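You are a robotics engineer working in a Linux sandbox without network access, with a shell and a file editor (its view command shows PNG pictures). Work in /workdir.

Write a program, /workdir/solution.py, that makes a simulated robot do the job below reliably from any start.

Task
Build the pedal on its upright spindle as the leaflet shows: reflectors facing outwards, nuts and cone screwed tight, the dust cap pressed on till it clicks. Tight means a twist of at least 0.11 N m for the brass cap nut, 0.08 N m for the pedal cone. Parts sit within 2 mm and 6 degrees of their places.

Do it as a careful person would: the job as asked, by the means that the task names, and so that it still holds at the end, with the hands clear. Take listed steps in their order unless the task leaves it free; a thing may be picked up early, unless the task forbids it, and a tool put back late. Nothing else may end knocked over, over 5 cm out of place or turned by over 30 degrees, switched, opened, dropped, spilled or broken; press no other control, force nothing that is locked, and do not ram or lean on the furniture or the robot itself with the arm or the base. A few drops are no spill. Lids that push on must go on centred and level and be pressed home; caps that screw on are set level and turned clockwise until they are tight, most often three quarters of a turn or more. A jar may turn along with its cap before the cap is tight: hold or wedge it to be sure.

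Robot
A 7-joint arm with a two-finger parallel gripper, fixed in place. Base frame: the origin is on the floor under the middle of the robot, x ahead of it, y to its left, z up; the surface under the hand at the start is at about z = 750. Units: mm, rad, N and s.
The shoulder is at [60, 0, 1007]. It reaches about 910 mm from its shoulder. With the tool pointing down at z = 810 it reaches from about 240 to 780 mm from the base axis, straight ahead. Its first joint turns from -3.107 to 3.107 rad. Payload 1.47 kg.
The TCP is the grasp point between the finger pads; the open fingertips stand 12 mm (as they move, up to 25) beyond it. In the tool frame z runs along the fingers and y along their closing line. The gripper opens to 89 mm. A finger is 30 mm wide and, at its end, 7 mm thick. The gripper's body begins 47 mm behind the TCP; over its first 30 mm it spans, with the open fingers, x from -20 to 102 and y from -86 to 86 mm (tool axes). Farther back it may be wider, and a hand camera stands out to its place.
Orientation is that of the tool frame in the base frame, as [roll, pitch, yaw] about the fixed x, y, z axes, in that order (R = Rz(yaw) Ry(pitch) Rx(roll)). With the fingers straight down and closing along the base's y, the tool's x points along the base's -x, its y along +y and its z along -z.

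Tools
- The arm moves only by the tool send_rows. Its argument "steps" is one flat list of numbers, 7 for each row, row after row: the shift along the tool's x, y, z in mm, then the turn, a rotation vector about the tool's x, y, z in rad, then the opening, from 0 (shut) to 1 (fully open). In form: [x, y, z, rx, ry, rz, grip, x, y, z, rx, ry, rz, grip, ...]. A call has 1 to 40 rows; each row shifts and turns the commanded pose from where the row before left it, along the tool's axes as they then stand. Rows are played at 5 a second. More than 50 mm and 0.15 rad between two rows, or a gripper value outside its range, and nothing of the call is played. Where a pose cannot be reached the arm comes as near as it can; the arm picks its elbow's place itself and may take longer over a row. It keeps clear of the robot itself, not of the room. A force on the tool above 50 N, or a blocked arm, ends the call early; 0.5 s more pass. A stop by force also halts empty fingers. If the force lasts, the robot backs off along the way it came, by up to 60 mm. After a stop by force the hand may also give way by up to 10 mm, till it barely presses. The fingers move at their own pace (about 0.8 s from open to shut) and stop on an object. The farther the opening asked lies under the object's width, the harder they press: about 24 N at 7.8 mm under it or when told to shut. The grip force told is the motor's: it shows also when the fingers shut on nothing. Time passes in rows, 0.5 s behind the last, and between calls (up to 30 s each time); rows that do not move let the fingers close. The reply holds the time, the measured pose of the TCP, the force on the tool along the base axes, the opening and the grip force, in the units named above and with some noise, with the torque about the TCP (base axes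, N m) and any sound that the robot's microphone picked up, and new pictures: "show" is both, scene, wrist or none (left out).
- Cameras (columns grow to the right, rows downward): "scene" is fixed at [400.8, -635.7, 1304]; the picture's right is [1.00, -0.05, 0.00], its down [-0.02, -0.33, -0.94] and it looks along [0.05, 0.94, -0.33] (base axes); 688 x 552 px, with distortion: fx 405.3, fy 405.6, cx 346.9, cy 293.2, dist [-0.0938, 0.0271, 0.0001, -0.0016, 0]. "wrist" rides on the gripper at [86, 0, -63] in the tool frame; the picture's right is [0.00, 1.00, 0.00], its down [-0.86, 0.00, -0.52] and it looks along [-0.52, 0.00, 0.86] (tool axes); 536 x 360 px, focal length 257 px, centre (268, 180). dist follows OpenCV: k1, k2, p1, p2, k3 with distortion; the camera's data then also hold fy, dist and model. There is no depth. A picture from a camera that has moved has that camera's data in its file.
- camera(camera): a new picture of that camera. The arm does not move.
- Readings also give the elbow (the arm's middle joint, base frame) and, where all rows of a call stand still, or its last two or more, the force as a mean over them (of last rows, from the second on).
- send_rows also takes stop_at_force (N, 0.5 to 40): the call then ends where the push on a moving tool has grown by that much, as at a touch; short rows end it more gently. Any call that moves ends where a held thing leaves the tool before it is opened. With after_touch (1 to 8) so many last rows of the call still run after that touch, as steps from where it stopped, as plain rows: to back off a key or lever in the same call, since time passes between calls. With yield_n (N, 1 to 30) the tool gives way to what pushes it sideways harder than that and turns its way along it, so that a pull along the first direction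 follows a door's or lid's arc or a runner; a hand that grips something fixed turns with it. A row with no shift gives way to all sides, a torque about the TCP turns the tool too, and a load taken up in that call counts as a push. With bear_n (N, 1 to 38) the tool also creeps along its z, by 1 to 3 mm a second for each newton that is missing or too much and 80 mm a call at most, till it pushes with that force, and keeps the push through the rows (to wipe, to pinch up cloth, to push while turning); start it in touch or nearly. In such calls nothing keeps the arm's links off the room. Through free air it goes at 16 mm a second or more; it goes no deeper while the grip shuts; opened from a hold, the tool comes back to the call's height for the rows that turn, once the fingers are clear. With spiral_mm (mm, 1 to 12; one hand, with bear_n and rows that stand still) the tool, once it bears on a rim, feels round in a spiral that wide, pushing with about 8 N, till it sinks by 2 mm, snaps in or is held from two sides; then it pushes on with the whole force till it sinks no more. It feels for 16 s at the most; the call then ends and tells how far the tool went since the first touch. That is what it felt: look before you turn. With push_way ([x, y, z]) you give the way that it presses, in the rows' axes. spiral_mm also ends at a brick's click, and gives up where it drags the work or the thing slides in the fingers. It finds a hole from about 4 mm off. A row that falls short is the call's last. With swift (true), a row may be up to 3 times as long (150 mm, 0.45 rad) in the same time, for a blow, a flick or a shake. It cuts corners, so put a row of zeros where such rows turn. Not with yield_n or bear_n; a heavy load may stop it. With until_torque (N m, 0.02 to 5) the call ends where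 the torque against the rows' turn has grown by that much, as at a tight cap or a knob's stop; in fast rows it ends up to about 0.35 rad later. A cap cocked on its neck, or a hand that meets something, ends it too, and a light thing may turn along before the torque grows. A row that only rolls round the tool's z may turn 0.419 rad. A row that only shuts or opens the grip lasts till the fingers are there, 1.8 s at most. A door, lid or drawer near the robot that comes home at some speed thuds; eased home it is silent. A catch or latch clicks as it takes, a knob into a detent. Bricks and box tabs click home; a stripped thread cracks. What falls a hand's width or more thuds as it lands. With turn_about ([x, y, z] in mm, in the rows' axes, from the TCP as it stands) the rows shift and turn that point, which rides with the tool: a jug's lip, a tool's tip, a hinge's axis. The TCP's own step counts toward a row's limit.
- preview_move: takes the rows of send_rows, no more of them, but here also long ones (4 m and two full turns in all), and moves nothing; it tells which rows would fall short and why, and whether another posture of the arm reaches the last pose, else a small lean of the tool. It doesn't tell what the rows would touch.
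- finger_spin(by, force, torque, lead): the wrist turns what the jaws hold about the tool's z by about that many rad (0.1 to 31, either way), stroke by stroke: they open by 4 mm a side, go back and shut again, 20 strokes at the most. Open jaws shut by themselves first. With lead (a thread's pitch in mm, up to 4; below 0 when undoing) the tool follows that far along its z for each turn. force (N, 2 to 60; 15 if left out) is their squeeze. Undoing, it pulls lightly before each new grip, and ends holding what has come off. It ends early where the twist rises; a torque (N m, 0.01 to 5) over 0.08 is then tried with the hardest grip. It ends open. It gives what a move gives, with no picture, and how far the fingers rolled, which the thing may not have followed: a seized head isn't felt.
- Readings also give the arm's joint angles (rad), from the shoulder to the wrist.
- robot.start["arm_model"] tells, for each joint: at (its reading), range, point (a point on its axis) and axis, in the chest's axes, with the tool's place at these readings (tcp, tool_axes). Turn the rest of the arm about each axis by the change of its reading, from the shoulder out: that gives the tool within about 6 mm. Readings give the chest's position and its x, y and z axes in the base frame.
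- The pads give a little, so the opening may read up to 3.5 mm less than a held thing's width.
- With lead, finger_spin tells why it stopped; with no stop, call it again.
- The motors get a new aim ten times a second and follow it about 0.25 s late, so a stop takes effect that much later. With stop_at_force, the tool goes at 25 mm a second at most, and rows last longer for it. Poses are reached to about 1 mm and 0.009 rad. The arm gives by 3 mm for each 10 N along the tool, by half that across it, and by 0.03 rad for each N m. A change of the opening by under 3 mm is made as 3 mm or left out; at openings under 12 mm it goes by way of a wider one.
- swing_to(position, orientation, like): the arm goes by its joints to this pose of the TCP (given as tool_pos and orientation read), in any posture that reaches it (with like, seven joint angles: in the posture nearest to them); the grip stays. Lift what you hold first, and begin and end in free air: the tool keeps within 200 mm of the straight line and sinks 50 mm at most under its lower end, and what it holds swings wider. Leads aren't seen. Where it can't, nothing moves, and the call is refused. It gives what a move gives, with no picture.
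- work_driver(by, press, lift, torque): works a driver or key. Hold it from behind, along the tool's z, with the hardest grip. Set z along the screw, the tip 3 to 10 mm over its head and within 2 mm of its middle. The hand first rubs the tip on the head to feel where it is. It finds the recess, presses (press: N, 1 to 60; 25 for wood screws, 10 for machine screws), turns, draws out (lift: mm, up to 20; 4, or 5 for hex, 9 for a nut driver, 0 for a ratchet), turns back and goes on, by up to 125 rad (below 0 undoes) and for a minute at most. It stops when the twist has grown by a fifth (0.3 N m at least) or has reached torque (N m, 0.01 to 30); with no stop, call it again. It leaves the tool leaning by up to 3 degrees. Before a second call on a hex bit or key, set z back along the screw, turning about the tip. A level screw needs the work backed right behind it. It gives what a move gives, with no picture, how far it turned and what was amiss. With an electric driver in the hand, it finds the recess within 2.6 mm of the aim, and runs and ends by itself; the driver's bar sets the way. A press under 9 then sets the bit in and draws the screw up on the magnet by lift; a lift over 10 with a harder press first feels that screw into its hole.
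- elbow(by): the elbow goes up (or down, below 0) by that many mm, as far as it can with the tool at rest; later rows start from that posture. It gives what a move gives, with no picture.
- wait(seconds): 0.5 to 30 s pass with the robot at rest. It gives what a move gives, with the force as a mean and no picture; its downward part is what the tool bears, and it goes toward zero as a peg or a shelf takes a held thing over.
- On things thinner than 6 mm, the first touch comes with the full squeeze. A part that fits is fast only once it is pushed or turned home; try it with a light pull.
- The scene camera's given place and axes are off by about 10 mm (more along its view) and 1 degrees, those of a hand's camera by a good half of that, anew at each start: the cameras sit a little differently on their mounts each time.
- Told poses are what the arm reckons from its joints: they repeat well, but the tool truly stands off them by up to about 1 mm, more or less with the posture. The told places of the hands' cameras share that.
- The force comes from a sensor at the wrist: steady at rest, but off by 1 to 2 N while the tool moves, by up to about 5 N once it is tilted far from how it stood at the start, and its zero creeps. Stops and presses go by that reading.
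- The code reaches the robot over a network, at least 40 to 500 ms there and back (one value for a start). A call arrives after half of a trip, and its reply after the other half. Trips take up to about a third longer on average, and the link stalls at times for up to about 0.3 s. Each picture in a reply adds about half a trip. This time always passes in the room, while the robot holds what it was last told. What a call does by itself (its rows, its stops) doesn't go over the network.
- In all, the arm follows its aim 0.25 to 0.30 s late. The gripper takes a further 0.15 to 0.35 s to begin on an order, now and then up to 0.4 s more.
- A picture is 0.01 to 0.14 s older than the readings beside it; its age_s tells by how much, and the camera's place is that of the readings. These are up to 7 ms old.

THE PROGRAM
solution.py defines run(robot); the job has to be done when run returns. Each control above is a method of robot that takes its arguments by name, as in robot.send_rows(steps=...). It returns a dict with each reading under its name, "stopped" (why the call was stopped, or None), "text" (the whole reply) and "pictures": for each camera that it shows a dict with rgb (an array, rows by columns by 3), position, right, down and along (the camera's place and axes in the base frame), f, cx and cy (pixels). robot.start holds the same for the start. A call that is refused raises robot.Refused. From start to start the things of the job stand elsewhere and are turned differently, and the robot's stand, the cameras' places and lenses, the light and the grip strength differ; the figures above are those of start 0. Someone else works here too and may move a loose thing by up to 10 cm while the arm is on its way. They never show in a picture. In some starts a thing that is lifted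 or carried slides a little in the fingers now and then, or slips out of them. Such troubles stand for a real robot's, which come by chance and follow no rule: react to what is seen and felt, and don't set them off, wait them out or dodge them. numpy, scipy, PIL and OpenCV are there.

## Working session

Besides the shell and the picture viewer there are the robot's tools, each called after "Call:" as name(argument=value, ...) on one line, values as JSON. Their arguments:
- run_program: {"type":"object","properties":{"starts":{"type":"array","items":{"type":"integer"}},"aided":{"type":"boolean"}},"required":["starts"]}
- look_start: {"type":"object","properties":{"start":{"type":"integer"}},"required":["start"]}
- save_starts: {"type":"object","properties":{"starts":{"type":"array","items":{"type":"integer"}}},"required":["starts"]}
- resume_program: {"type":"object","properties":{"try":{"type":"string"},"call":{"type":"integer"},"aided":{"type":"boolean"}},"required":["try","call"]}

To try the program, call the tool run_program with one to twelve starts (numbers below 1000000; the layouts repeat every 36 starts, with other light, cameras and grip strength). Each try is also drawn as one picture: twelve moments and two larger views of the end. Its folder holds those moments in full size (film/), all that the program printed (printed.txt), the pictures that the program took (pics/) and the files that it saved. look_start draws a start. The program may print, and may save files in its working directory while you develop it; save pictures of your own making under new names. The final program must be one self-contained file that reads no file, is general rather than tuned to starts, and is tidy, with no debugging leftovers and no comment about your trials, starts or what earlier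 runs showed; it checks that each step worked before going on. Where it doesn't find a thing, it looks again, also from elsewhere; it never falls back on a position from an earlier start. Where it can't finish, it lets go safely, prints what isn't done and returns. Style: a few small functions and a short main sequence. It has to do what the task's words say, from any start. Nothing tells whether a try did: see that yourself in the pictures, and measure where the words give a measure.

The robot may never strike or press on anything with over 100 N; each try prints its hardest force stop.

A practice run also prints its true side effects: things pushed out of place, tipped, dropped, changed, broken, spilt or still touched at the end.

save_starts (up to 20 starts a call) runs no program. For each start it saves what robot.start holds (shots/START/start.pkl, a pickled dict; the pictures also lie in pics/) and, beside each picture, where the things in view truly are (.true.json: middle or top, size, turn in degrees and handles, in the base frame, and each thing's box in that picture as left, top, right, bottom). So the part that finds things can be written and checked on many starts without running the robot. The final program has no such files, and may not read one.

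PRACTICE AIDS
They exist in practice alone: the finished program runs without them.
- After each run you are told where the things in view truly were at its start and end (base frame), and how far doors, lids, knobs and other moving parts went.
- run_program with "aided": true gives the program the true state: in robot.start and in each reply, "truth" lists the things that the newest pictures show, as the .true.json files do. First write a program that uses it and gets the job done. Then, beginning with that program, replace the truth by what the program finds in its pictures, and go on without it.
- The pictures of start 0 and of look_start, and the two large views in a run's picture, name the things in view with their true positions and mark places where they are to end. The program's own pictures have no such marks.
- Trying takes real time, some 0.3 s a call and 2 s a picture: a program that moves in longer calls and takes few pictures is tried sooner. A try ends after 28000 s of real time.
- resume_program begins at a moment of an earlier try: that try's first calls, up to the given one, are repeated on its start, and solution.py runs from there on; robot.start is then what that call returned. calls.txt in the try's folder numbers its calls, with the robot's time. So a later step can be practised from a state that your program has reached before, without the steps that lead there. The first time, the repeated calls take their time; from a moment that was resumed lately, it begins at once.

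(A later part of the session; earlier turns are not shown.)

View /workdir/pics/a.png

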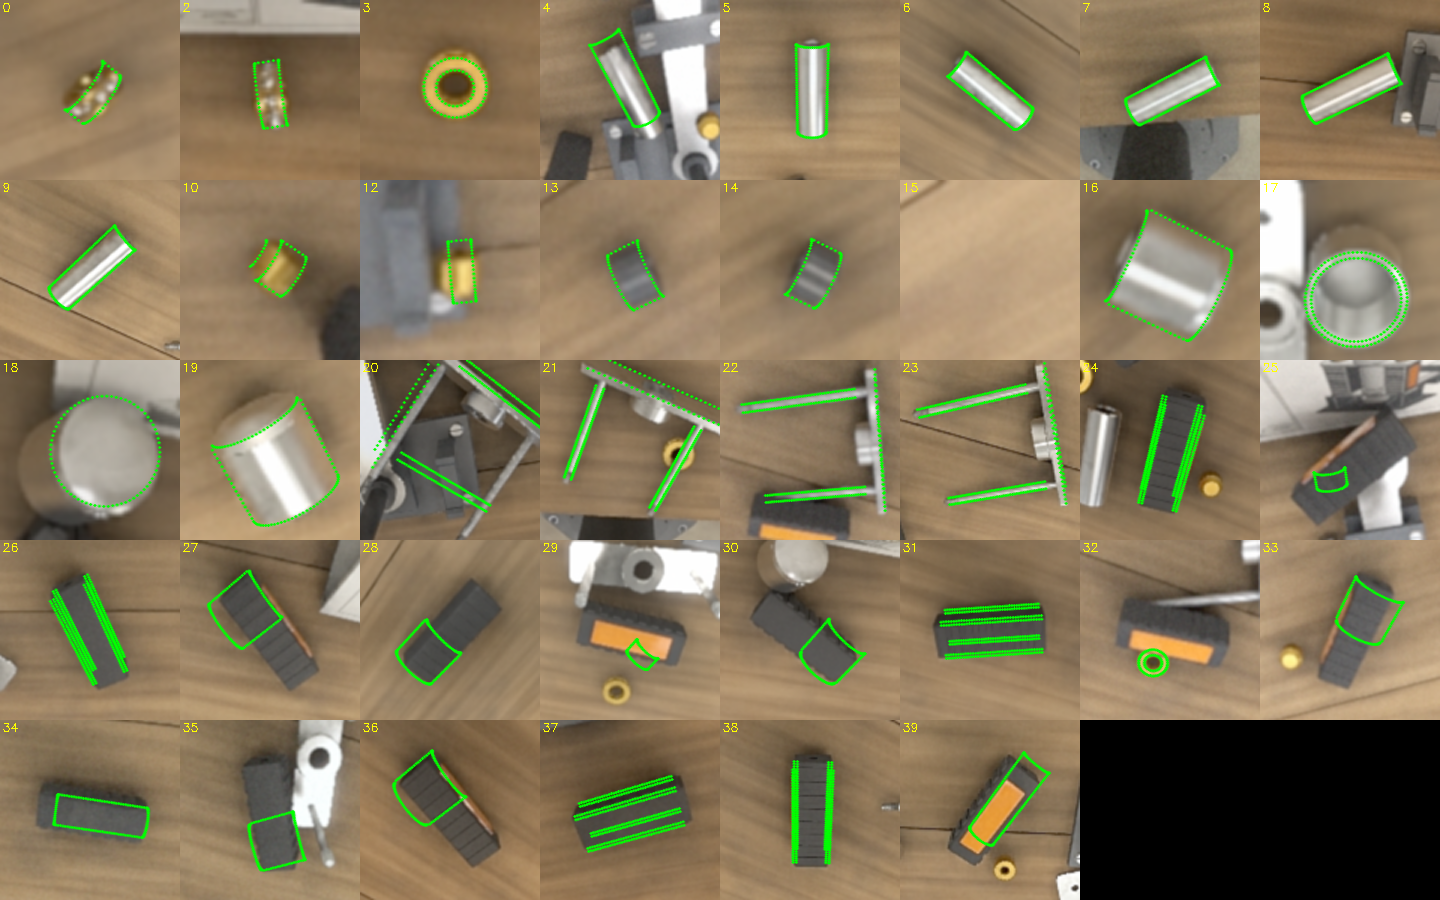

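```bash
cd /workdir && wc -l src/*.py && cat src/a_geom.py src/b_view.py src/c_edges.py
```

```text
   60 src/a_geom.py
  123 src/b_view.py
  125 src/c_edges.py
  221 src/d_shapes.py
  192 src/e_arm.py
  206 src/f_bench.py
  198 src/g_hand.py
  239 src/h_fit.py
 1364 total
"""Builds the rubber-block pedal on its upright spindle, guided by the wrist camera.

Lengths are in mm and angles in rad. A pose is a 4 x 4 matrix. Heights of shapes count from
their foot. The fixture's frame has its origin on the bench under the spindle, its x along the
crank toward the leaflet and its y along the pedal.
"""
import re
from contextlib import suppress
from dataclasses import dataclass
from itertools import product

import cv2
import numpy as np
from scipy.spatial.transform import Rotation

BENCH = 750.0


# ---------------------------------------------------------------- poses

def pose(x=0.0, y=0.0, z=0.0, yaw=0.0, pitch=0.0, roll=0.0):
    matrix = np.eye(4)
    matrix[:3, :3] = Rotation.from_euler("xyz", [roll, pitch, yaw]).as_matrix()
    matrix[:3, 3] = x, y, z
    return matrix


def tool_pose(point, yaw, lean=0.0):
    """The tool pointing down, its camera toward yaw and its fingers leaning that way."""
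    return pose(*point, yaw, -lean, np.pi)


def raised(matrix, by):
    return pose(z=by) @ matrix


def spun(matrix, axis, by):
    """A pose turned anticlockwise about an upright axis through a point."""
    return pose(*axis[:2], 0, by) @ pose(*-axis[:2]) @ matrix


def carry(matrix, points):
    return np.asarray(points, float) @ matrix[:3, :3].T + matrix[:3, 3]


def heading(matrix):
    return np.arctan2(matrix[1, 0], matrix[0, 0])


def wrap(angle):
    return (angle + np.pi) % (2 * np.pi) - np.pi


def ramp(value, low, high):
    return np.clip((value - low) / (high - low), 0, 1)


inverse = np.linalg.inv
norm = np.linalg.norm


# ---------------------------------------------------------------- pictures

def tool_of(reply):
    return pose(*reply["tool_pos"], *reply["orientation"][::-1])


def camera_of(reply):
    """The wrist camera's told pose in the tool's frame."""
    picture = reply["pictures"]["wrist"]
    axes = np.array([picture["right"], picture["down"], picture["along"]]).T
    camera = pose(*picture["position"])
    camera[:3, :3] = Rotation.from_matrix(axes).as_matrix()
    return inverse(tool_of(reply)) @ camera


class View:
    """A wrist picture. The mount (a shift and a turn) corrects the camera's told pose."""

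    def __init__(self, reply, camera, mount):
        picture = reply["pictures"]["wrist"]
        self.tool = tool_of(reply)
        self.told = self.tool @ camera
        self.focus = picture["f"]
        self.centre = np.array([picture["cx"], picture["cy"]]) - 0.5
        self.rgb = cv2.GaussianBlur(picture["rgb"].astype(np.float32), (0, 0), 0.6)
        self.tone = np.log(self.rgb + 25)
        self.maps = materials(self.rgb)
        self.clear = np.ones(self.rgb.shape[:2], np.float32)
        self.bare = self.clear.copy()
        self.remount(mount)

    def remount(self, mount):
        self.pose = self.told @ pose(*mount)
        self.eye = self.pose[:3, 3]

    def project(self, points):
        local = (points - self.eye) @ self.pose[:3, :3]
        return local[..., :2] / np.maximum(local[..., 2:], 1.0) * self.focus + self.centre

    def hide(self, body, behind=False):
        """Marks what a convex body covers as unseen, or as no bare bench if it stands behind."""
        hull = cv2.convexHull(np.clip(self.project(body), -9999, 9999).astype(np.int32))
        for mask in (self.bare,) if behind else (self.bare, self.clear):
            cv2.fillConvexPoly(mask, hull, 0.0)


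def sample(image, pixels):
    pixels = np.clip(pixels, -9999, 9999).astype(np.float32)
    return cv2.remap(image, pixels[..., 0], pixels[..., 1], cv2.INTER_LINEAR)


def materials(rgb):
    """How much each pixel looks like each material, judged against the bench's wood."""
    red, green, blue = np.log(rgb + 6).transpose(2, 0, 1)
    warm, yellow = red - green, green - blue
    wood = (warm + yellow > 0.45) & (warm > 0.12) & (green > 3.8)
    if wood.sum() < 100:
        wood[:] = True
    warm, yellow, light = (m - np.median(m[wood]) for m in (warm, yellow, green))
    grey = ramp(-warm - yellow, 0.1, 0.3)
    dim = ramp(-light, 0.2, 0.55)
    orange = ramp(warm, 0.1, 0.25) * ramp(yellow, 0.05, 0.2)
    brass = ramp(yellow - warm, 0.08, 0.25) * (1 - orange)
    dark = np.maximum(grey * dim, ramp(-light, 0.9, 1.3))
    maps = dict(steel=grey * (1 - dim), dark=dark, brass=brass, orange=orange, metal=grey,
                rubber=np.maximum(dark, orange), hole=ramp(-light, 0.3, 0.9), light=ramp(light, -0.45, -0.05),
                shade=ramp(-light, -0.2, 0.3), shiny=np.maximum(brass, grey * (1 - dim)),
                wood=1 - np.maximum.reduce([grey, dark, brass, orange]))
    return {name: image.astype(np.float32) for name, image in maps.items()}


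def plan_of(views, material, points):
    """The views' mean of a material at these points; nearer views count for more."""
    total, weight = 0.0, 1e-9
    for view in views:
        pixels = view.project(points)
        share = sample(view.bare, pixels) * (100 / norm(points - view.eye, axis=-1)) ** 3
        total = total + share * sample(view.maps[material], pixels)
        weight = weight + share
    return np.where(weight > 1e-6, total / weight, 0.3).astype(np.float32)


def match(views, patches, centre, half_x, half_y, cell, yaws):
    """Scores a pattern of material patches all over a rectangle of the bench round a pose.

    Returns the scores and poses of the peaks, the best first.
    """
    border = max(size for _, _, size, _ in patches)
    x, y = np.meshgrid(*(np.arange(-half - border, half + border, cell) for half in (half_x, half_y)))
    plans = [plan_of(views, material, carry(centre, np.dstack([x, y, np.full(x.shape, z)])))
             for material, z, _, _ in patches]
    best, best_yaw = np.zeros(x.shape, np.float32), np.zeros(x.shape)
    for yaw in yaws:
        means = []
        for plan, (_, _, size, inside) in zip(plans, patches):
            line = np.arange(-round(size / cell), round(size / cell) + 1) * cell
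            a, b = np.meshgrid(line, line)
            mask = inside(a * np.cos(yaw) + b * np.sin(yaw), b * np.cos(yaw) - a * np.sin(yaw))
            means.append(cv2.filter2D(plan, -1, mask.astype(np.float32) / mask.sum()))
        score = 1 / np.mean(1 / np.maximum(means, 0.01), axis=0)
        best_yaw[score > best] = yaw
        best = np.maximum(best, score)
    best[(abs(x) > half_x) | (abs(y) > half_y)] = 0
    peaks = (best == cv2.dilate(best, np.ones((2 * round(8 / cell) + 1,) * 2))) & (best > 0.35)
    found = [(score, centre @ pose(a, b, 0, yaw)) for score, a, b, yaw
             in zip(best[peaks], x[peaks], y[peaks], best_yaw[peaks])]
    return sorted(found, key=lambda item: -item[0])


def ring(material, z, inner, outer, at=0.0):
    """A patch: a ring, or a pair of rings at either side."""
    return (material, z, abs(at) + outer,
            lambda x, y: abs(np.hypot(abs(x) - at, y) - (outer + inner) / 2) <= (outer - inner) / 2)


def band(material, z, half_x, half_y, width=np.inf, at=0.0):
    """A patch: a rectangle, or a band of that width along its inside."""
    def inside(x, y):
        depth = np.minimum(half_x - abs(x - at), half_y - abs(y))
        return (depth >= 0) & (depth <= width)
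    return material, z, np.hypot(half_x + abs(at), half_y), inside


# ---------------------------------------------------------------- fitting edges
# A shape is an array of edge points: x, y, z, outward x, outward y, sort, shade. Shade is 1
# where the inside is the brighter side, -1 where it is the darker, 0 where that varies.

ALWAYS, FAR_SIDE, UPRIGHT, NEAR_SIDE = range(4)


def rim(radius, z, shade=0, at=(0, 0), sort=ALWAYS):
    turn = np.linspace(0, 2 * np.pi, max(16, round(5 * radius)), endpoint=False)
    return np.array([[at[0] + radius * c, at[1] + radius * s, z, c, s, sort, shade]
                     for c, s in zip(np.cos(turn), np.sin(turn))])


def edge(start, end, z, shade=0, sort=ALWAYS):
    """A straight edge with the inside on its left."""
    along = np.subtract(end, start)
    out = along[1] / norm(along), -along[0] / norm(along)
    return np.array([[*point, z, *out, sort, shade]
                     for point in np.linspace(start, end, round(norm(along) / 1.5))])


def post(radius, low, high, shade=0, at=(0, 0)):
    """The two outlines of an upright cylinder."""
    return np.array([[*at, z, side * radius, 0, UPRIGHT, shade]
                     for z in np.arange(low, high, 1.5) for side in (-1, 1)])


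def both_ends(*shapes):
    """The shapes together with their copies after half a turn."""
    shape = np.vstack(shapes)
    return np.vstack([shape, shape * [-1, -1, 1, -1, -1, 1, 1]])


def outline(view, shape, place):
    """Where a placed shape's edge points fall in a view, their normals, and which show."""
    points, out, sort = shape[:, :3].copy(), shape[:, 3:5].copy(), shape[:, 5]
    to_eye = carry(inverse(place), view.eye)[:2] - points[:, :2]
    distance = norm(to_eye, axis=1, keepdims=True)
    to_eye /= distance
    along = np.c_[-out[:, 1], out[:, 0], np.zeros(len(out))]
    up = sort == UPRIGHT
    radius = out[up, :1]
    slant = np.minimum(abs(radius) / distance[up], 1)
    out[up] = (np.sign(radius) * np.sqrt(1 - slant ** 2) * to_eye[up, ::-1] * [-1, 1]
               + slant * to_eye[up])
    points[up, :2] += out[up] * abs(radius)
    along[up] = 0, 0, 1
    pixels, ahead, outside = (view.project(carry(place, points + 0.2 * shift))
                              for shift in (0, along, np.c_[out, np.zeros(len(out))]))
    normal = (ahead - pixels)[:, ::-1] * [-1, 1]
    normal *= np.sign(((outside - pixels) * normal).sum(1, keepdims=True))
    normal /= norm(normal, axis=1, keepdims=True) + 1e-9
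    shows = sort != np.where((out * to_eye).sum(1) < 0, NEAR_SIDE, FAR_SIDE)
    return pixels, normal, shows & (sample(view.clear, pixels[None])[0] > 0.99)


def contrast(view, pixels, normal, shade, offsets):
    """The strength of an edge across each point, at these offsets along its normal."""
    spots = pixels[:, None] + offsets[None, :, None] * normal[:, None]
    step = sample(view.tone, spots - 0.5 * normal[:, None]) - sample(
        view.tone, spots + 0.5 * normal[:, None])
    return norm(step, axis=2) * (step.sum(2) * shade[:, None] >= 0)


def snap(view, shape, place, reach):
    """Finds the picture's edge within reach of each edge point of the shape."""
    pixels, normal, shows = outline(view, shape, place)
    offsets = np.arange(-reach, reach + 0.1, 0.25)
    strength = contrast(view, pixels, normal, shape[:, 6], offsets)
    peak = np.zeros(strength.shape, bool)
    peak[:, 1:-1] = (strength[:, 1:-1] >= strength[:, :-2]) & (strength[:, 1:-1] > strength[:, 2:])
    best = np.argmax(peak * strength * np.exp(-0.7 * (offsets / reach) ** 2), axis=1)
    rows = np.arange(len(best))
    weight = ramp(strength[rows, best], 0.04, 0.2) * peak[rows, best] * shows
    near = np.maximum(strength - 0.7 * strength[rows, best, None], 0)
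    near *= abs(offsets - offsets[best, None]) <= 1
    offset = (near * offsets).sum(1) / (near.sum(1) + 1e-9)
    return pixels + offset[:, None] * normal, normal, weight, shows


def nudge(view, shape, place, span):
    """The level shift of a placed shape, within span, that lays it best on a view's edges."""
    line = np.linspace(-span, span, 21)
    shifts = np.array([(x, y, 0) for x in line for y in line])
    pixels, normal, shows = outline(view, shape, place)
    points = carry(place, shape[:, :3])
    spots = pixels + view.project(points + shifts[:, None]) - view.project(points)
    step = sample(view.tone, spots - normal) - sample(view.tone, spots + normal)
    strength = np.minimum(norm(step, axis=2), 0.6) * (step.sum(2) * shape[:, 6] >= 0)
    return pose(*shifts[np.argmax(strength @ shows)]) @ place


def fit(views, shape, place, start, spread, span=0, reaches=(3.5, 2.5, 1.5, 1.5)):
    """Tunes the values behind place(values, view) till the shape lies on the pictures' edges.

    Spread tells how far each value is expected to be off, span how far off each view may show
    the shape at first. Returns the values, and the share of the edge points that agree with them.
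    """
    start, spread = np.array(start, float), np.array(spread, float)
    scaled = np.zeros(len(start))

    def misfit(scaled):
        values = start + scaled * spread
        return np.concatenate([
            ((outline(view, shape, place(values, view))[0] - found) * normal).sum(1)
            for view, (found, normal, _, _) in zip(views, marks)])

    for reach in reaches:
        marks = []
        for view in views:
            guess = place(start + scaled * spread, view)
            marks.append(snap(view, shape, nudge(view, shape, guess, span) if span else guess, reach))
        weight = np.concatenate([mark[2] for mark in marks])
        error = misfit(scaled)
        slope = np.array([(misfit(scaled + 1e-3 * unit) - error) / 1e-3
                          for unit in np.eye(len(start))]).T
        change = np.zeros(len(start))
        for scale in np.geomspace(reach + span, 0.25 * reach, 8):
            trust = weight / (1 + ((error + slope @ change) / scale) ** 2)
            change = -np.linalg.solve(slope.T * trust @ slope + np.eye(len(start)),
                                      slope.T @ (trust * error) + scaled)
        scaled, span = scaled + change, 0
    agree = (weight > 0.3) & (abs(misfit(scaled)) < 0.7)
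    return start + scaled * spread, agree.sum() / max(sum(mark[3].sum() for mark in marks), 12)
```

```bash
cd /workdir && cat src/d_shapes.py src/e_arm.py
```

```text
# ---------------------------------------------------------------- the fixture and the parts

def solid(half_x, half_y, top, x=0.0, y=0.0, rounded=False):
    """Points all over a box, or a cylinder, that stands on the bench."""
    axes = [np.linspace(-half, half, int(half / 1.6) + 2) for half in (half_x, half_y, top / 2)]
    points = np.stack(np.meshgrid(*axes), axis=-1).reshape(-1, 3)
    points = points[(abs(points) > np.array([half_x, half_y, top / 2]) - 0.1).any(1)]
    if rounded:
        points[:, :2] /= np.maximum(norm(points[:, :2], axis=1, keepdims=True) / half_x, 1)
    return points + [x, y, top / 2]


def column(radius, top, x=0.0, y=0.0):
    return solid(radius, radius, top, x, y, rounded=True)


SPINDLE_TOP = 133.0
ROD_AT = 31.0

EYE = rim(19.35, 26, at=(128, 0))
JIG_EDGES = np.vstack([
    both_ends(edge((30, 14), (30, 53), 5, -1, FAR_SIDE), edge((30, -53), (30, -14), 5, -1, FAR_SIDE),
              edge((27, 56.5), (-27, 56.5), 5, -1, FAR_SIDE),
              rim(3.9, 7.8, 1, (22, 48)), rim(3.9, 7.8, 1, (22, -48))),
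    edge((35, -10.26), (70, -11.2), 26), edge((70, 11.2), (35, 10.26), 26),
    EYE[EYE[:, 3] > -0.7], rim(7.3, 26, -1, (128, 0)),
    rim(4.3, 30.7, 1, (83.1, 18.1)), rim(4.3, 30.7, 1, (83.1, -18.1))])
SPINDLE_EDGES = np.vstack([post(5.08, 75, 119, -1), rim(3.75, 132.8, -1, sort=FAR_SIDE)])
JIG_PATCHES = [
    band("metal", 10, 26, 52, 14), band("shade", 10, 26, 52, 14), band("wood", 5, 44, 70, 7),
    band("steel", 26, 20, 7, at=50), band("shade", 30, 6, 12, at=83),
    ("steel", 26, 148, lambda x, y: abs(np.hypot(x - 128, y) - 13) < 4),
    ("wood", 10, 135, lambda x, y: (abs(x - 80) < 38) & (abs(abs(y) - 45) < 18))]
JIG_SOLIDS = [np.vstack([solid(30, 56.5, 5), *(column(4, 8, x, y) for x in (-22, 22) for y in (-48, 48))]),
              solid(17, 46, 42), column(5, SPINDLE_TOP),
              solid(60, 11.2, 26, 60), solid(13, 25, 33, 83), column(19.5, 26, 128)]
LEAFLET_PATCHES = [
    band("steel", 20, 6, 200, at=10), band("wood", 0, 6, 200, at=-10),
    ("steel", 15, 210, lambda x, y: (abs(x - 8) < 6) & (abs(abs(y) - 200) < 8)),
    ("wood", 0, 230, lambda x, y: (abs(x) < 6) & (abs(abs(y) - 220) < 8))]
LEAFLET_SOLID = np.array([
    (x, y, z) for z in np.arange(0, 270, 7.5) for x in np.linspace(0.51 * z, 193 - 0.22 * z, 20)
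    for y in (np.linspace(-210, 210, 57) if x == 0.51 * z else (-210, 210))])
PEDAL_SOLID = solid(13, 45, 125)


def angles(end, step):
    return tuple(np.radians(np.arange(0, end, step)))


ROUND = (0.0,)
EITHER_WAY = (0, np.pi)
CROSSWISE = (np.pi / 2, -np.pi / 2)


@dataclass
class Handle:
    """Where fingers take a part: the fingertips' height, and the tool's yaws.

    A stance is the hand's lean, and how far the middle of the fingertips stands past the part.
    """
    width: float
    z: float
    yaws: tuple = angles(360, 15)
    x: float = 0.0
    stances: tuple = ((0, 0), (0, 6), (0, -6), (0, 12), (0, -12), (0.12, -12), (-0.12, 12), (0.12, -6),
                      (-0.12, 6), (0.2, 14), (-0.2, -14), (0.4, 14), (-0.4, -14), (0.6, 14), (0.8, 14))


@dataclass(eq=False)
class Kind:
    """A kind of part, as it stands or lies on the bench.

    It is put to use by a handle in its first stance; the spare handles only serve to shift it.
    Its patches are tried at all its turns, and its edges then at these guesses further on.
    A fallen part becomes another kind, posed at tilt, when it is turned till its x points down.
    """
    name: str
    handles: list
    spares: list
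    solid: np.ndarray
    edges: np.ndarray
    patches: list
    turns: tuple = ROUND
    guesses: tuple = ROUND
    lacks: np.ndarray = None
    becomes: "Kind" = None
    tilt: np.ndarray = None

    @property
    def upright(self):
        return self.becomes.upright if self.becomes else self

    @property
    def edge_frame(self):
        """A lying part's edges are given as it would stand."""
        return self.tilt if self.becomes is self.upright else np.eye(4)


def plate_edges(top):
    return both_ends(edge((44.25, -8), (44.25, 8), top), edge((40, 12.33), (16, 12.33), top),
                     edge((-16, 12.33), (-40, 12.33), top))


ROD_EDGES = both_ends(post(2.35, 25, 78, 0, (ROD_AT, 0))[::3])
BAR_PATCHES = [band("metal", 4, 19, 10, at=23), band("metal", 4, 19, 10, at=-23),
               ("wood", 2, 50, lambda x, y: (abs(x) < 44) & (abs(y - 19) < 3)),
               ("wood", 2, 50, lambda x, y: (abs(x) < 44) & (abs(y + 19) < 3)),
               ("wood", 2, 56, lambda x, y: (abs(abs(x) - 51) < 3) & (abs(y) < 12))]
CAGE = Kind(
    "ball cage", [Handle(19.1, 2)], [], column(9.6, 7),
    np.vstack([rim(9.56, 7), rim(5.76, 7)]),
    [ring("brass", 6.5, 6.2, 9), ring("shade", 6, 0, 3.5), ring("light", 7, 6.2, 8.5),
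     ring("wood", 4, 14, 17)])
FRAME = Kind(
    "frame", [Handle(66.7, 60, CROSSWISE)],
    [Handle(25, 2, EITHER_WAY), Handle(4.7, 50, x=ROD_AT), Handle(4.7, 50, x=-ROD_AT)],
    np.vstack([solid(44.3, 12.3, 4), column(12.6, 12),
               column(2.4, 83, ROD_AT), column(2.4, 83, -ROD_AT)]),
    np.vstack([plate_edges(3.3), rim(5.3, 12.2, -1), rim(12.65, 12.2, sort=FAR_SIDE), ROD_EDGES]),
    BAR_PATCHES, angles(180, 4))
BARREL = Kind(
    "barrel", [Handle(19, 35)], [], column(9.5, 57),
    np.vstack([rim(9.3, 56.8, sort=FAR_SIDE), rim(9.52, 56.2, sort=NEAR_SIDE),
               rim(5.5, 55.7, -1, sort=FAR_SIDE), rim(6.6, 56.8, -1, sort=NEAR_SIDE)]),
    [ring("steel", 56.8, 6.5, 9), ring("hole", 56, 0, 3.5), ring("wood", 56.8, 12.5, 16)])
BLOCK = Kind(
    "rubber block", [Handle(23.5, 44, EITHER_WAY)], [Handle(23, 40, CROSSWISE)], solid(12, 12, 66),
    np.vstack([rim(2.6, 65.9, -1), both_ends(edge((11, -8), (11, 8), 65.9),
                                             edge((8, 11), (-8, 11), 65.9))]),
    [band("dark", 65.9, 10, 10), band("rubber", 35, 10, 10), band("rubber", 5, 9, 9),
     band("wood", 65.9, 19, 19, 4)], angles(90, 4), angles(90, 15))
PLATE = Kind(
    "end plate", [Handle(24.8, 1.2, EITHER_WAY)], [Handle(24.8, 6.7)],
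    np.vstack([solid(44.3, 12.4, 3.5), column(12.4, 12)]),
    np.vstack([plate_edges(3.5), both_ends(rim(2.3, 3.5, -1, (ROD_AT, 0))), rim(5.3, 8.8, -1),
               rim(12.4, 12.2, sort=FAR_SIDE)]),
    BAR_PATCHES, angles(180, 4), lacks=ROD_EDGES)
NUT = Kind(
    "cap nut", [Handle(14.5, 2.5, stances=((0, -9),))], [Handle(14.5, 2.5), Handle(14.5, 6.7)],
    column(7.3, 13),
    np.vstack([rim(4.75, 13.1), post(7.27, 1, 9), rim(7.27, 9.3, sort=FAR_SIDE),
               rim(7.27, 0, sort=NEAR_SIDE)]),
    [ring("light", 13, 0, 3), ring("brass", 9, 2, 6.3), ring("wood", 5, 10.5, 13)])
CONE = Kind(
    "cone", [Handle(19, 3.5)], [Handle(19, 6.7)], column(9.5, 11),
    np.vstack([rim(9.3, 10.2, sort=FAR_SIDE), rim(3.85, 10.2, -1), rim(9.3, 0, -1, sort=NEAR_SIDE)]),
    [ring("metal", 10.5, 4.5, 8.5), ring("hole", 10, 0, 2.5), ring("shade", 10.5, 4.5, 8.5),
     ring("wood", 6, 13.5, 17)])
CAP = Kind(
    "dust cap", [Handle(30.6, 14)], [], column(15.3, 32),
    rim(14.7, 27.9),
    [ring("steel", 30, 0, 6), ring("steel", 29, 6, 13), ring("wood", 28, 19, 23)])
KIT = {FRAME: 1, PLATE: 1, BLOCK: 2, CAP: 1, BARREL: 1, CAGE: 2, NUT: 2, CONE: 1}


# ---------------------------------------------------------------- parts that have fallen

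def tipping(width, z, ways, x=0.0):
    """Handles for a hand that leans toward these ways, with its camera above or below it."""
    return [Handle(width, z, tuple(np.add(ways, np.pi * (lean < 0))), x,
                   ((lean, np.sign(lean) * max(15 - (z - 1) / abs(np.sin(lean)), 0)),))
            for lean in (0.95, -0.6)]


def lying(kind, length, radius, edges, patches, ways=EITHER_WAY, guesses=ROUND):
    """A part on its side, with its foot toward x."""
    return Kind(f"lying {kind.name}", tipping(2 * radius, radius - 3, ways),
                [Handle(2 * radius, radius - 5, EITHER_WAY)], solid(length / 2, radius, 2 * radius),
                edges, patches, angles(180, 6), guesses, None, kind,
                pose(length / 2, 0, radius, pitch=-np.pi / 2))


def inverted(side, edges, patches):
    """A round part on its head, which first has to be laid on its side."""
    kind, (half_length, _, radius) = side.becomes, side.tilt[:3, 3]
    return Kind(f"inverted {kind.name}", tipping(2 * radius, half_length - 2, angles(360, 15)),
                [Handle(2 * radius, 5)], kind.solid, edges, patches, becomes=side,
                tilt=pose(radius, 0, half_length, pitch=-np.pi / 2))


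def drum(radius, length, shade=0):
    """The edges of a cylinder as it is seen from its side."""
    return np.vstack([post(radius, 1, length, shade),
                      rim(radius, 0, sort=NEAR_SIDE), rim(radius, length, sort=NEAR_SIDE)])


def rods(z, low, high):
    """A patch: a stretch of the lying frame's two rods."""
    return "metal", z, 52, lambda x, y: (x > low) & (x < high) & (abs(abs(y) - ROD_AT) < 1.6)


FRAME_TILT = pose(41, 0, 14.4, pitch=-1.716) @ pose(yaw=np.pi / 2)
LYING_FRAME = Kind(
    "lying frame", tipping(66.7, 3.7, ROUND, -12), [Handle(66.7, 2, EITHER_WAY, 8)],
    carry(FRAME_TILT, FRAME.solid),
    np.vstack([both_ends(post(2.35, 12, 80, 0, (ROD_AT, 0)), edge((40, 12.33), (-40, 12.33), 0)[::2])]),
    [band("metal", 14, 2, 40, at=39), band("metal", 14, 4, 8, at=33), rods(5, -38, -5), rods(10, -5, 28),
     band("wood", 0, 25, 22, at=-15), band("wood", 0, 3, 40, at=-50)],
    angles(360, 4), becomes=FRAME, tilt=FRAME_TILT)
LYING_NUT = lying(NUT, 13, 7.27, np.vstack([drum(7.27, 9.3), rim(4.75, 13.1, sort=NEAR_SIDE)]),
                  [ring("brass", 7, 0, 5), ring("wood", 7, 12, 14.5)], ROUND, angles(360, 20))
LYING_CAP = lying(CAP, 31.5, 15.3, np.vstack([post(15.3, 1, 27), rim(15.3, 0, sort=NEAR_SIDE),
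                                              rim(14.7, 27.9, sort=NEAR_SIDE)]),
                  [band("metal", 15, 11, 9), band("wood", 15, 28, 24, 4)], ROUND, angles(360, 20))
FALLEN = [
    LYING_FRAME, LYING_NUT, LYING_CAP,
    lying(BLOCK, 66, 11.7, both_ends(*(post(1, 3, 63, -1, (x, 10.6)) for x in (-10.6, 10.6))),
          [band("rubber", 23, 29, 8), band("rubber", 3, 29, 8), band("wood", 12, 47, 25, 4)]),
    lying(BARREL, 57, 9.5, drum(9.5, 56.8), [band("metal", 9.5, 25, 5), band("wood", 9.5, 38, 17, 4)]),
    lying(CONE, 10.4, 9.4, drum(9.4, 10.2, -1),
          [band("metal", 9.5, 3.5, 7), band("shade", 9.5, 3.5, 7), band("wood", 9.5, 13, 15, 3)],
          guesses=angles(180, 30)),
    lying(CAGE, 7, 9.5, drum(9.5, 7), [band("shiny", 9.5, 2.5, 7), band("wood", 9.5, 11, 15, 3)],
          guesses=angles(180, 30)),
    inverted(LYING_NUT, np.vstack([rim(7.27, 13), rim(2.4, 13, -1)]),
             [ring("brass", 13, 3.5, 6.3), ring("shade", 13, 0, 1.5), ring("wood", 9, 10.5, 13)]),
    inverted(LYING_CAP, np.vstack([rim(15.3, 31.5), rim(13.5, 31.5)]),
             [ring("metal", 31, 0, 14), ring("wood", 31, 19, 23)])]

# ---------------------------------------------------------------- the arm

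FULL_WIDTH = 88.8
SHOULDER = np.array([60.0, 0.0, 1007.0])
LONGEST = 640.0
CAMERA = np.array([86.0, 0.0, -63.0])


class Trouble(Exception):
    """A step that did not work."""


class Lost(Trouble):
    """The part is not in the fingers, or not where it was thought to be."""


def tip_of(width):
    """How far the fingertips stand beyond the TCP at this opening."""
    return np.sqrt(55 ** 2 - (width / 2 - 9) ** 2) - 30


def bearing(point):
    return np.arctan2(point[1] - SHOULDER[1], point[0] - SHOULDER[0])


def twist_of(tool):
    """The wrist's turn in this pose, from where the camera is on the far side."""
    return wrap(np.arctan2(tool[0, 1], -tool[1, 1]) - bearing(tool[:3, 3] - 247 * tool[:3, 2]))


def lean_of(tool):
    return np.arctan2(tool[2, 0], -tool[2, 2])


def stretch_of(tool):
    """How far the wrist is from the shoulder in this pose."""
    flange = tool[:3, 3] - 247 * tool[:3, 2] - SHOULDER
    axial = flange @ tool[:3, 2]
    return np.hypot(np.sqrt(flange @ flange - axial ** 2) - 76, axial)


def in_reach(tool):
    return 150 < stretch_of(tool) < LONGEST and abs(twist_of(tool)) < 2.6


def within_reach(tool):
    """The pose, drawn toward the robot as far as it takes to be reached."""
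    for _ in range(60):
        if stretch_of(tool) > LONGEST:
            tool = pose(*(pose(yaw=bearing(tool[:3, 3]))[:2, 0] * -5)) @ tool
    return tool


def overhead(point, height, yaw):
    """The tool's pose with the camera at that height, looking steeply down at a point."""
    for lean in (0.25, 0.1, 0, 0.45, 0.65):
        back = height * np.tan(0.35 - lean)
        eye = point[0] + back * np.cos(yaw), point[1] + back * np.sin(yaw), BENCH + height
        tool = tool_pose(eye, yaw, lean) @ pose(*-CAMERA)
        cramped = norm((tool[:3, 3] - 247 * tool[:3, 2] - SHOULDER)[:2]) < 330
        if in_reach(tool) and not (cramped and lean in (0.25, 0.1)):
            break
    return within_reach(tool)


def clearance(tool, width, points):
    """The least distance from the hand, with its fingers that far apart, to these points."""
    half, tip = width / 2, tip_of(width)
    boxes = np.array([
        (-15, 15, half, half + 7, tip - 48, tip), (-11.5, 11.5, half, half + 10.5, tip - 48, tip - 3),
        (-8, 8, half, half + 14, tip - 48, tip - 6), (-15, 15, half, half + 15, tip - 48, tip - 35),
        (-12, 12, half, half + 32, tip - 58, tip - 45), (-10, 10, 0, half + 48, -90, min(tip - 58, -47)),
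        (-10, 10, half, half + 48, -50, tip - 58), (-25, 25, 0, 52, -80, -47),
        (-40, 40, 0, 52, -330, -80), (30, 104, 0, 16, -120, -58), (-58, -30, 0, 18, -118, -78)])
    local = carry(inverse(tool), points)
    local[:, 1] = abs(local[:, 1])
    near = (local > boxes[:, ::2].min(0) - 12) & (local < boxes[:, 1::2].max(0) + 12)
    local = local[near.all(1), None]
    gaps = np.maximum(np.maximum(boxes[:, ::2] - local, local - boxes[:, 1::2]), 0)
    return norm(gaps, axis=2).min(initial=12)


class Arm:
    """Moves the tool to poses in the base frame, and keeps track of the commanded one."""

    def __init__(self, robot):
        self.robot = robot
        self.camera = camera_of(robot.start)
        self.mount = np.zeros(6)
        self.width = FULL_WIDTH
        self.held = 0.0
        self.clicks = 0
        self.note(robot.start)

    def note(self, reply):
        self.reply = reply
        self.tool = tool_of(reply)
        self.aim = self.tool.copy()
        self.force = np.array(reply["contact_force"], float)
        self.clicks += bool(re.search("heard:.*(click|snap)", reply.get("text", "")))
        if reply["opening"] < max(self.held - 4, self.held / 3):
            self.held = 0.0
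            raise Lost("the part slipped out of the fingers")
        return reply

    def play(self, poses, widths=None, **options):
        """Sends one row for each pose. Returns why the call was stopped, or None."""
        path = [self.aim, *poses]
        widths = widths or [self.width] * len(poses)
        steps = []
        for last, this, width in zip(path, poses, widths):
            row = inverse(last) @ this
            steps += [*row[:3, 3], *Rotation.from_matrix(row[:3, :3]).as_rotvec(),
                      width / FULL_WIDTH]
        self.width = widths[-1]
        stopped = self.note(self.robot.send_rows(steps=np.round(steps, 6).tolist(), **options))["stopped"]
        row = re.search(r"row (\d+).*on the row's line", stopped or "")
        if row:
            last, this = path[int(row[1]) - 1:int(row[1]) + 1]
            way = (this - last)[:3, 3]
            self.aim = pose(*way * ((self.tool - this)[:3, 3] @ way) / (way @ way + 1e-9)) @ this
        elif not stopped:
            self.aim = path[-1].copy()
        return stopped

    def move(self, goal, step=40.0, rest=0, **options):
        """Goes in a straight line, turning the wrist the way round that its joint allows."""
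        start = self.aim
        turn = twist_of(goal) - twist_of(start) + wrap(bearing(goal[:3, 3]) - bearing(start[:3, 3]))
        direct = Rotation.from_matrix(goal[:3, :3] @ start[:3, :3].T).as_rotvec()
        turn = direct[2] + 2 * np.pi * np.round((turn - direct[2]) / (2 * np.pi))
        rest_turn = Rotation.from_matrix((pose(yaw=turn) @ start)[:3, :3].T @ goal[:3, :3]).as_rotvec()
        way = (goal - start)[:3, 3]
        count = int(max(norm(way) / step, (abs(turn) + norm(rest_turn)) / 0.145)) + 1
        poses = []
        for share in np.arange(1, count + 1) / count:
            between = pose(yaw=share * turn) @ start
            between[:3, :3] = between[:3, :3] @ Rotation.from_rotvec(share * rest_turn).as_matrix()
            between[:3, 3] = start[:3, 3] + share * way
            poses.append(between)
        poses += [goal] * rest
        while len(poses) > 40:
            stopped = self.play(poses[:36], **{k: v for k, v in options.items() if k != "show"})
            if stopped:
                return stopped
            poses = poses[36:]
        return self.play(poses, **options)

    def go(self, goal, **options):
        """A move through free air. What it misses the goal by corrects the commanded pose."""
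        stopped = self.move(goal, **options)
        if stopped:
            raise Trouble(f"the arm was stopped: {stopped}")
        turn = Rotation.from_matrix(goal[:3, :3].T @ self.tool[:3, :3]).magnitude()
        if norm((self.tool - goal)[:3, 3]) < 2 and turn < 0.012:
            self.aim = goal + 0.25 * (self.tool - goal) * [0, 0, 0, 1]
        else:
            self.aim = self.tool.copy()

    def lower(self, start, depths, force):
        """Goes to a pose and down through these depths, till it pushes with that force."""
        return self.play([raised(start, -depth) for depth in (0, 0, *depths)], stop_at_force=force)

    def grip(self, width):
        self.held = 0.0
        self.play([self.aim] * 3, [width] * 3)
        return self.reply["opening"]

    def look(self, goal=None):
        """Goes to the pose, comes to rest and takes a wrist picture."""
        self.go(self.aim if goal is None else goal, rest=1, show="wrist")
        view = View(self.reply, self.camera, self.mount)
        half = self.reply["opening"] / 2
        tip = tip_of(2 * half)
        for side in (-1, 1):
            view.hide(carry(self.tool, [(x, side * y, z) for x in (-16, 16) for y, z in (
                (half + 1, tip + 1), (half + 9, tip + 1), (half + 1, -45), (half + 20, -45))]))
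        return view

    def straighten(self):
        """Brings the elbow back over the line from the shoulder to the wrist."""
        joints = self.reply["joint angles"]
        if abs(joints[2]) > 0.3:
            like = [bearing(self.tool[:3, 3]), joints[1], 0, joints[3], 0, joints[5],
                    -twist_of(self.tool)]
            try:
                self.note(self.robot.swing_to(position=self.reply["tool_pos"],
                                              orientation=self.reply["orientation"],
                                              like=[float(angle) for angle in like]))
            except self.robot.Refused:
                pass
```

```bash
cd /workdir && cat src/f_bench.py
```

```text
# ---------------------------------------------------------------- finding things

HOVER = 150.0
LANE = 110.0


def mounted_jig(values, view):
    """The values are the fixture's x, y, z and yaw, and then the camera's mount."""
    view.remount(values[4:])
    return pose(*values[:4])


def spot_jig(view, centre):
    """Rough values for the fixture and the mount from one view, or None."""
    yaws = np.radians(np.arange(-90, 90, 4))
    for _, rough in match([view], JIG_PATCHES, centre, 220, 300, 4, yaws)[:3]:
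        for score, place in match([view], JIG_PATCHES, rough, 8, 8, 2, yaws[20:26] / 2)[:1]:
            values, share = fit([view], JIG_EDGES, mounted_jig,
                                [*place[:3, 3], heading(place), *np.zeros(6)],
                                [10, 10, 0, 0.1, 0, 0, 25, 0, 0, 0], 4, (5, 4, 3, 2, 1.5))
            view.remount(np.zeros(6))
            if score > 0.65 and share > 0.45:
                return values
    return None


def calibrate(arm, values):
    """Fits the fixture and the camera's mount to views from all round the spindle."""
    spindle, yaw = pose(*values[:3]), bearing(values)
    arm.go(tool_pose(carry(spindle, [0, 0, 310]), yaw))
    arm.straighten()
    views = [arm.look(tool_pose(carry(spindle, [0, 0, z]), yaw + twist, lean)) for twist, z, lean in (
        (0, 310, 0), (0.8, 185, 0.3), (1.6, 270, 0), (1.6, 175, 0), (0, 175, 0),
        (-0.8, 195, -0.4), (-1.6, 175, 0), (-1.6, 270, 0))]
    spread = [10, 10, 0, 0.03, 8, 8, 12, 0.015, 0.015, 0.015]
    for some in (views[0:3:2] + views[7:], views):
        values, _ = fit(some, JIG_EDGES, mounted_jig, values, spread, 18, (4, 3, 2, 1.5))
    values, share = fit(views, np.vstack([JIG_EDGES, SPINDLE_EDGES]), mounted_jig, values, spread)
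    return values if share > 0.35 else None


def find_jig(arm):
    """Looks over the bench till the fixture shows, and calibrates the camera on it."""
    first = np.clip(bearing(arm.tool[:3, 3]), -0.6, 0.6)
    ways = sorted((-1.0, -0.5, 0, 0.5, 1.0), key=lambda way: abs(way - first))
    for distance, height in ((540, 420), (620, 400), (440, 400)):
        for way in ways:
            centre = pose(*SHOULDER[:2], BENCH, way) @ pose(distance)
            values = spot_jig(arm.look(overhead(centre[:2, 3], height, way)), centre)
            arm.straighten()
            values = None if values is None else calibrate(arm, values)
            if values is not None:
                arm.mount = values[4:]
                return pose(*values[:4])
    raise Trouble("the fixture was not found")


@dataclass(eq=False)
class Part:
    kind: Kind
    place: np.ndarray


def overlap(part, other):
    """Whether two parts would stand in each other."""
    if norm((part.place - other.place)[:2, 3]) > 100:
        return False
    plans = [carry(p.place, p.kind.solid[p.kind.solid[:, 2] < 13])[::3, :2] for p in (part, other)]
    near = norm(plans[0][:, None] - plans[1], axis=2) < 3
    return max(near.any(0).mean(), near.any(1).mean()) > 0.3


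def refine(views, kind, rough):
    """A part's pose by its edges, and the share of them that agree."""
    values, share = max((fit(views, kind.edges, lambda values, _: pose(*values) @ kind.edge_frame,
                             [*rough[:3, 3], heading(rough) + guess],
                             [2, 2, 1, 0.2 * (kind.turns != ROUND)], 3, (2.5, 2, 1.5, 1.5))
                         for guess in kind.guesses), key=lambda result: result[1])
    return pose(*values[:2], rough[2, 3], values[3]), share


def agreement(views, shape, place):
    return fit(views, shape, lambda *_: place, [0], [0], 0, (1.5,))[1]


def facing_reflector(views, place):
    """A block's pose, turned so that its x points out of the reflector; None if that is unseen."""
    face = np.array([[(11.5, y, z) for y in (-4, 0, 4) for z in range(16, 52, 4)]])
    sides = [place @ pose(yaw=quarter * np.pi / 2) for quarter in range(4)]
    orange = [max([sample(view.maps["orange"], view.project(carry(side, face))).mean()
                   for view in views if carry(inverse(side), view.eye)[0] > 20], default=0)
              for side in sides]
    return sides[np.argmax(orange)] if max(orange) > 0.25 else None


def identify(views, place):
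    """The part that close views show at about this place, or None."""
    best, best_merit = None, 0.4
    for kind in KIT:
        for score, rough in match(views, kind.patches, pose(*place[:3, 3]), 16, 16, 1, kind.turns)[:1]:
            if score > 0.7:
                found, share = refine(views, kind, rough)
                if kind.lacks is not None:
                    share *= 1 - agreement(views, kind.lacks, found)
                if kind is BLOCK:
                    found = facing_reflector(views, found)
                if found is not None and score * share > best_merit:
                    best, best_merit = Part(kind, found), score * share
    return best


class Bench:
    """What is known of the fixture, the leaflet and the loose parts, and the ways between them."""

    def __init__(self, arm):
        self.arm = arm
        self.jig = find_jig(arm)
        self.leaflet = None
        self.wanted = dict(KIT)
        self.parts = []
        self.grasp = None

    def obstacles(self, loose=True, pedal=False):
        """Points all over what the hand has to keep clear of."""
        jig = JIG_SOLIDS + [PEDAL_SOLID] * (pedal or self.wanted[FRAME] == 0)
        return np.vstack([carry(self.jig, np.vstack(jig)), carry(self.leaflet, LEAFLET_SOLID),
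                          *(carry(part.place, part.kind.solid) for part in self.parts if loose)])

    def in_lane(self, tool):
        """The pose, drawn back to where the hand can turn freely in front of the leaflet."""
        excess = max(carry(inverse(self.jig), tool[:3, 3])[0] - LANE, 0)
        high = tool[2, 3] > BENCH + 295
        return within_reach(tool if high else pose(*-excess * self.jig[:3, 0]) @ tool)

    def travel(self, goal):
        """Goes from one pose above the work to another, keeping clear of the leaflet."""
        arm = self.arm
        for stop in (self.in_lane(arm.aim), self.in_lane(goal)):
            if not np.allclose(stop, arm.aim, atol=0.02):
                arm.go(stop)
        arm.straighten()
        if norm(goal - arm.aim) > 2:
            arm.go(goal)

    def look(self, goal):
        self.travel(goal)
        return self.masked(self.arm.look(goal))

    def masked(self, view):
        """The view without what the fixture and the leaflet cover in it."""
        for body in JIG_SOLIDS + [PEDAL_SOLID] * (self.wanted[FRAME] == 0):
            view.hide(carry(self.jig, body), behind=True)
        if self.leaflet is not None:
            view.hide(carry(self.leaflet, LEAFLET_SOLID), behind=True)
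        return view

    def sweep(self):
        """Views of the whole working area from above."""
        side = -1 if carry(inverse(self.jig), self.arm.tool[:3, 3])[1] > 0 else 1
        spots = [(200, -340, 420), (40, -380, 350), (50, -190, 350), (50, 0, 350), (50, 190, 350),
                 (40, 380, 350), (200, 340, 420)]
        return [self.look(overhead(carry(self.jig, [x, side * y, 0]), height, heading(self.jig)))
                for x, y, height in spots]

    def find_leaflet(self, views):
        yaws = np.radians(np.arange(-9, 10))
        found = match(views, LEAFLET_PATCHES, self.jig @ pose(155), 60, 200, 3, yaws)
        if not found or found[0][0] < 0.6:
            raise Trouble("the leaflet was not found")
        self.leaflet = found[0][1]

    def close_views(self, place):
        """Three views of a spot on the bench, from all round."""
        above = place[0, 3], place[1, 3], BENCH + HOVER + 25
        for lean in (0, 0.2, 0.4, 0.6):
            upright = pose(*above, bearing(above), -lean)
            if stretch_of(upright @ pose(roll=np.pi)) < LONGEST + 20:
                break
        twists = (2.1, 0, -2.1) if twist_of(self.arm.tool) > 0 else (-2.1, 0, 2.1)
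        return [self.look(self.in_lane(upright @ pose(yaw=twist, roll=np.pi))) for twist in twists]

    def missing(self, kind):
        return self.wanted[kind] - sum(part.kind is kind for part in self.parts)

    def survey(self):
        """Finds the loose parts that are not, or no longer, where they were known to be."""
        views = self.sweep()
        if self.leaflet is None:
            self.find_leaflet(views)
            views = [self.masked(view) for view in views]
        spots = [(score, Part(kind, place)) for kind in KIT if self.wanted[kind]
                 for score, place in match(views, kind.patches, self.jig @ pose(45), 235, 540, 2,
                                           kind.turns)[:self.wanted[kind] + 4] if score > 0.6]
        self.parts = [part for part in self.parts if any(
            spot.kind is part.kind and norm((spot.place - part.place)[:2, 3]) < 8 for _, spot in spots)]
        for _, spot in sorted(spots, key=lambda item: -item[0]):
            if self.missing(spot.kind) > 0 and not any(overlap(spot, part) for part in self.parts):
                self.inspect(spot.place)

    def inspect(self, place):
        """Looks closely at a spot, and notes the part that stands there."""
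        part = identify(self.close_views(place), place)
        if part and not any(overlap(part, other) for other in self.parts):
            self.parts.append(part)
```

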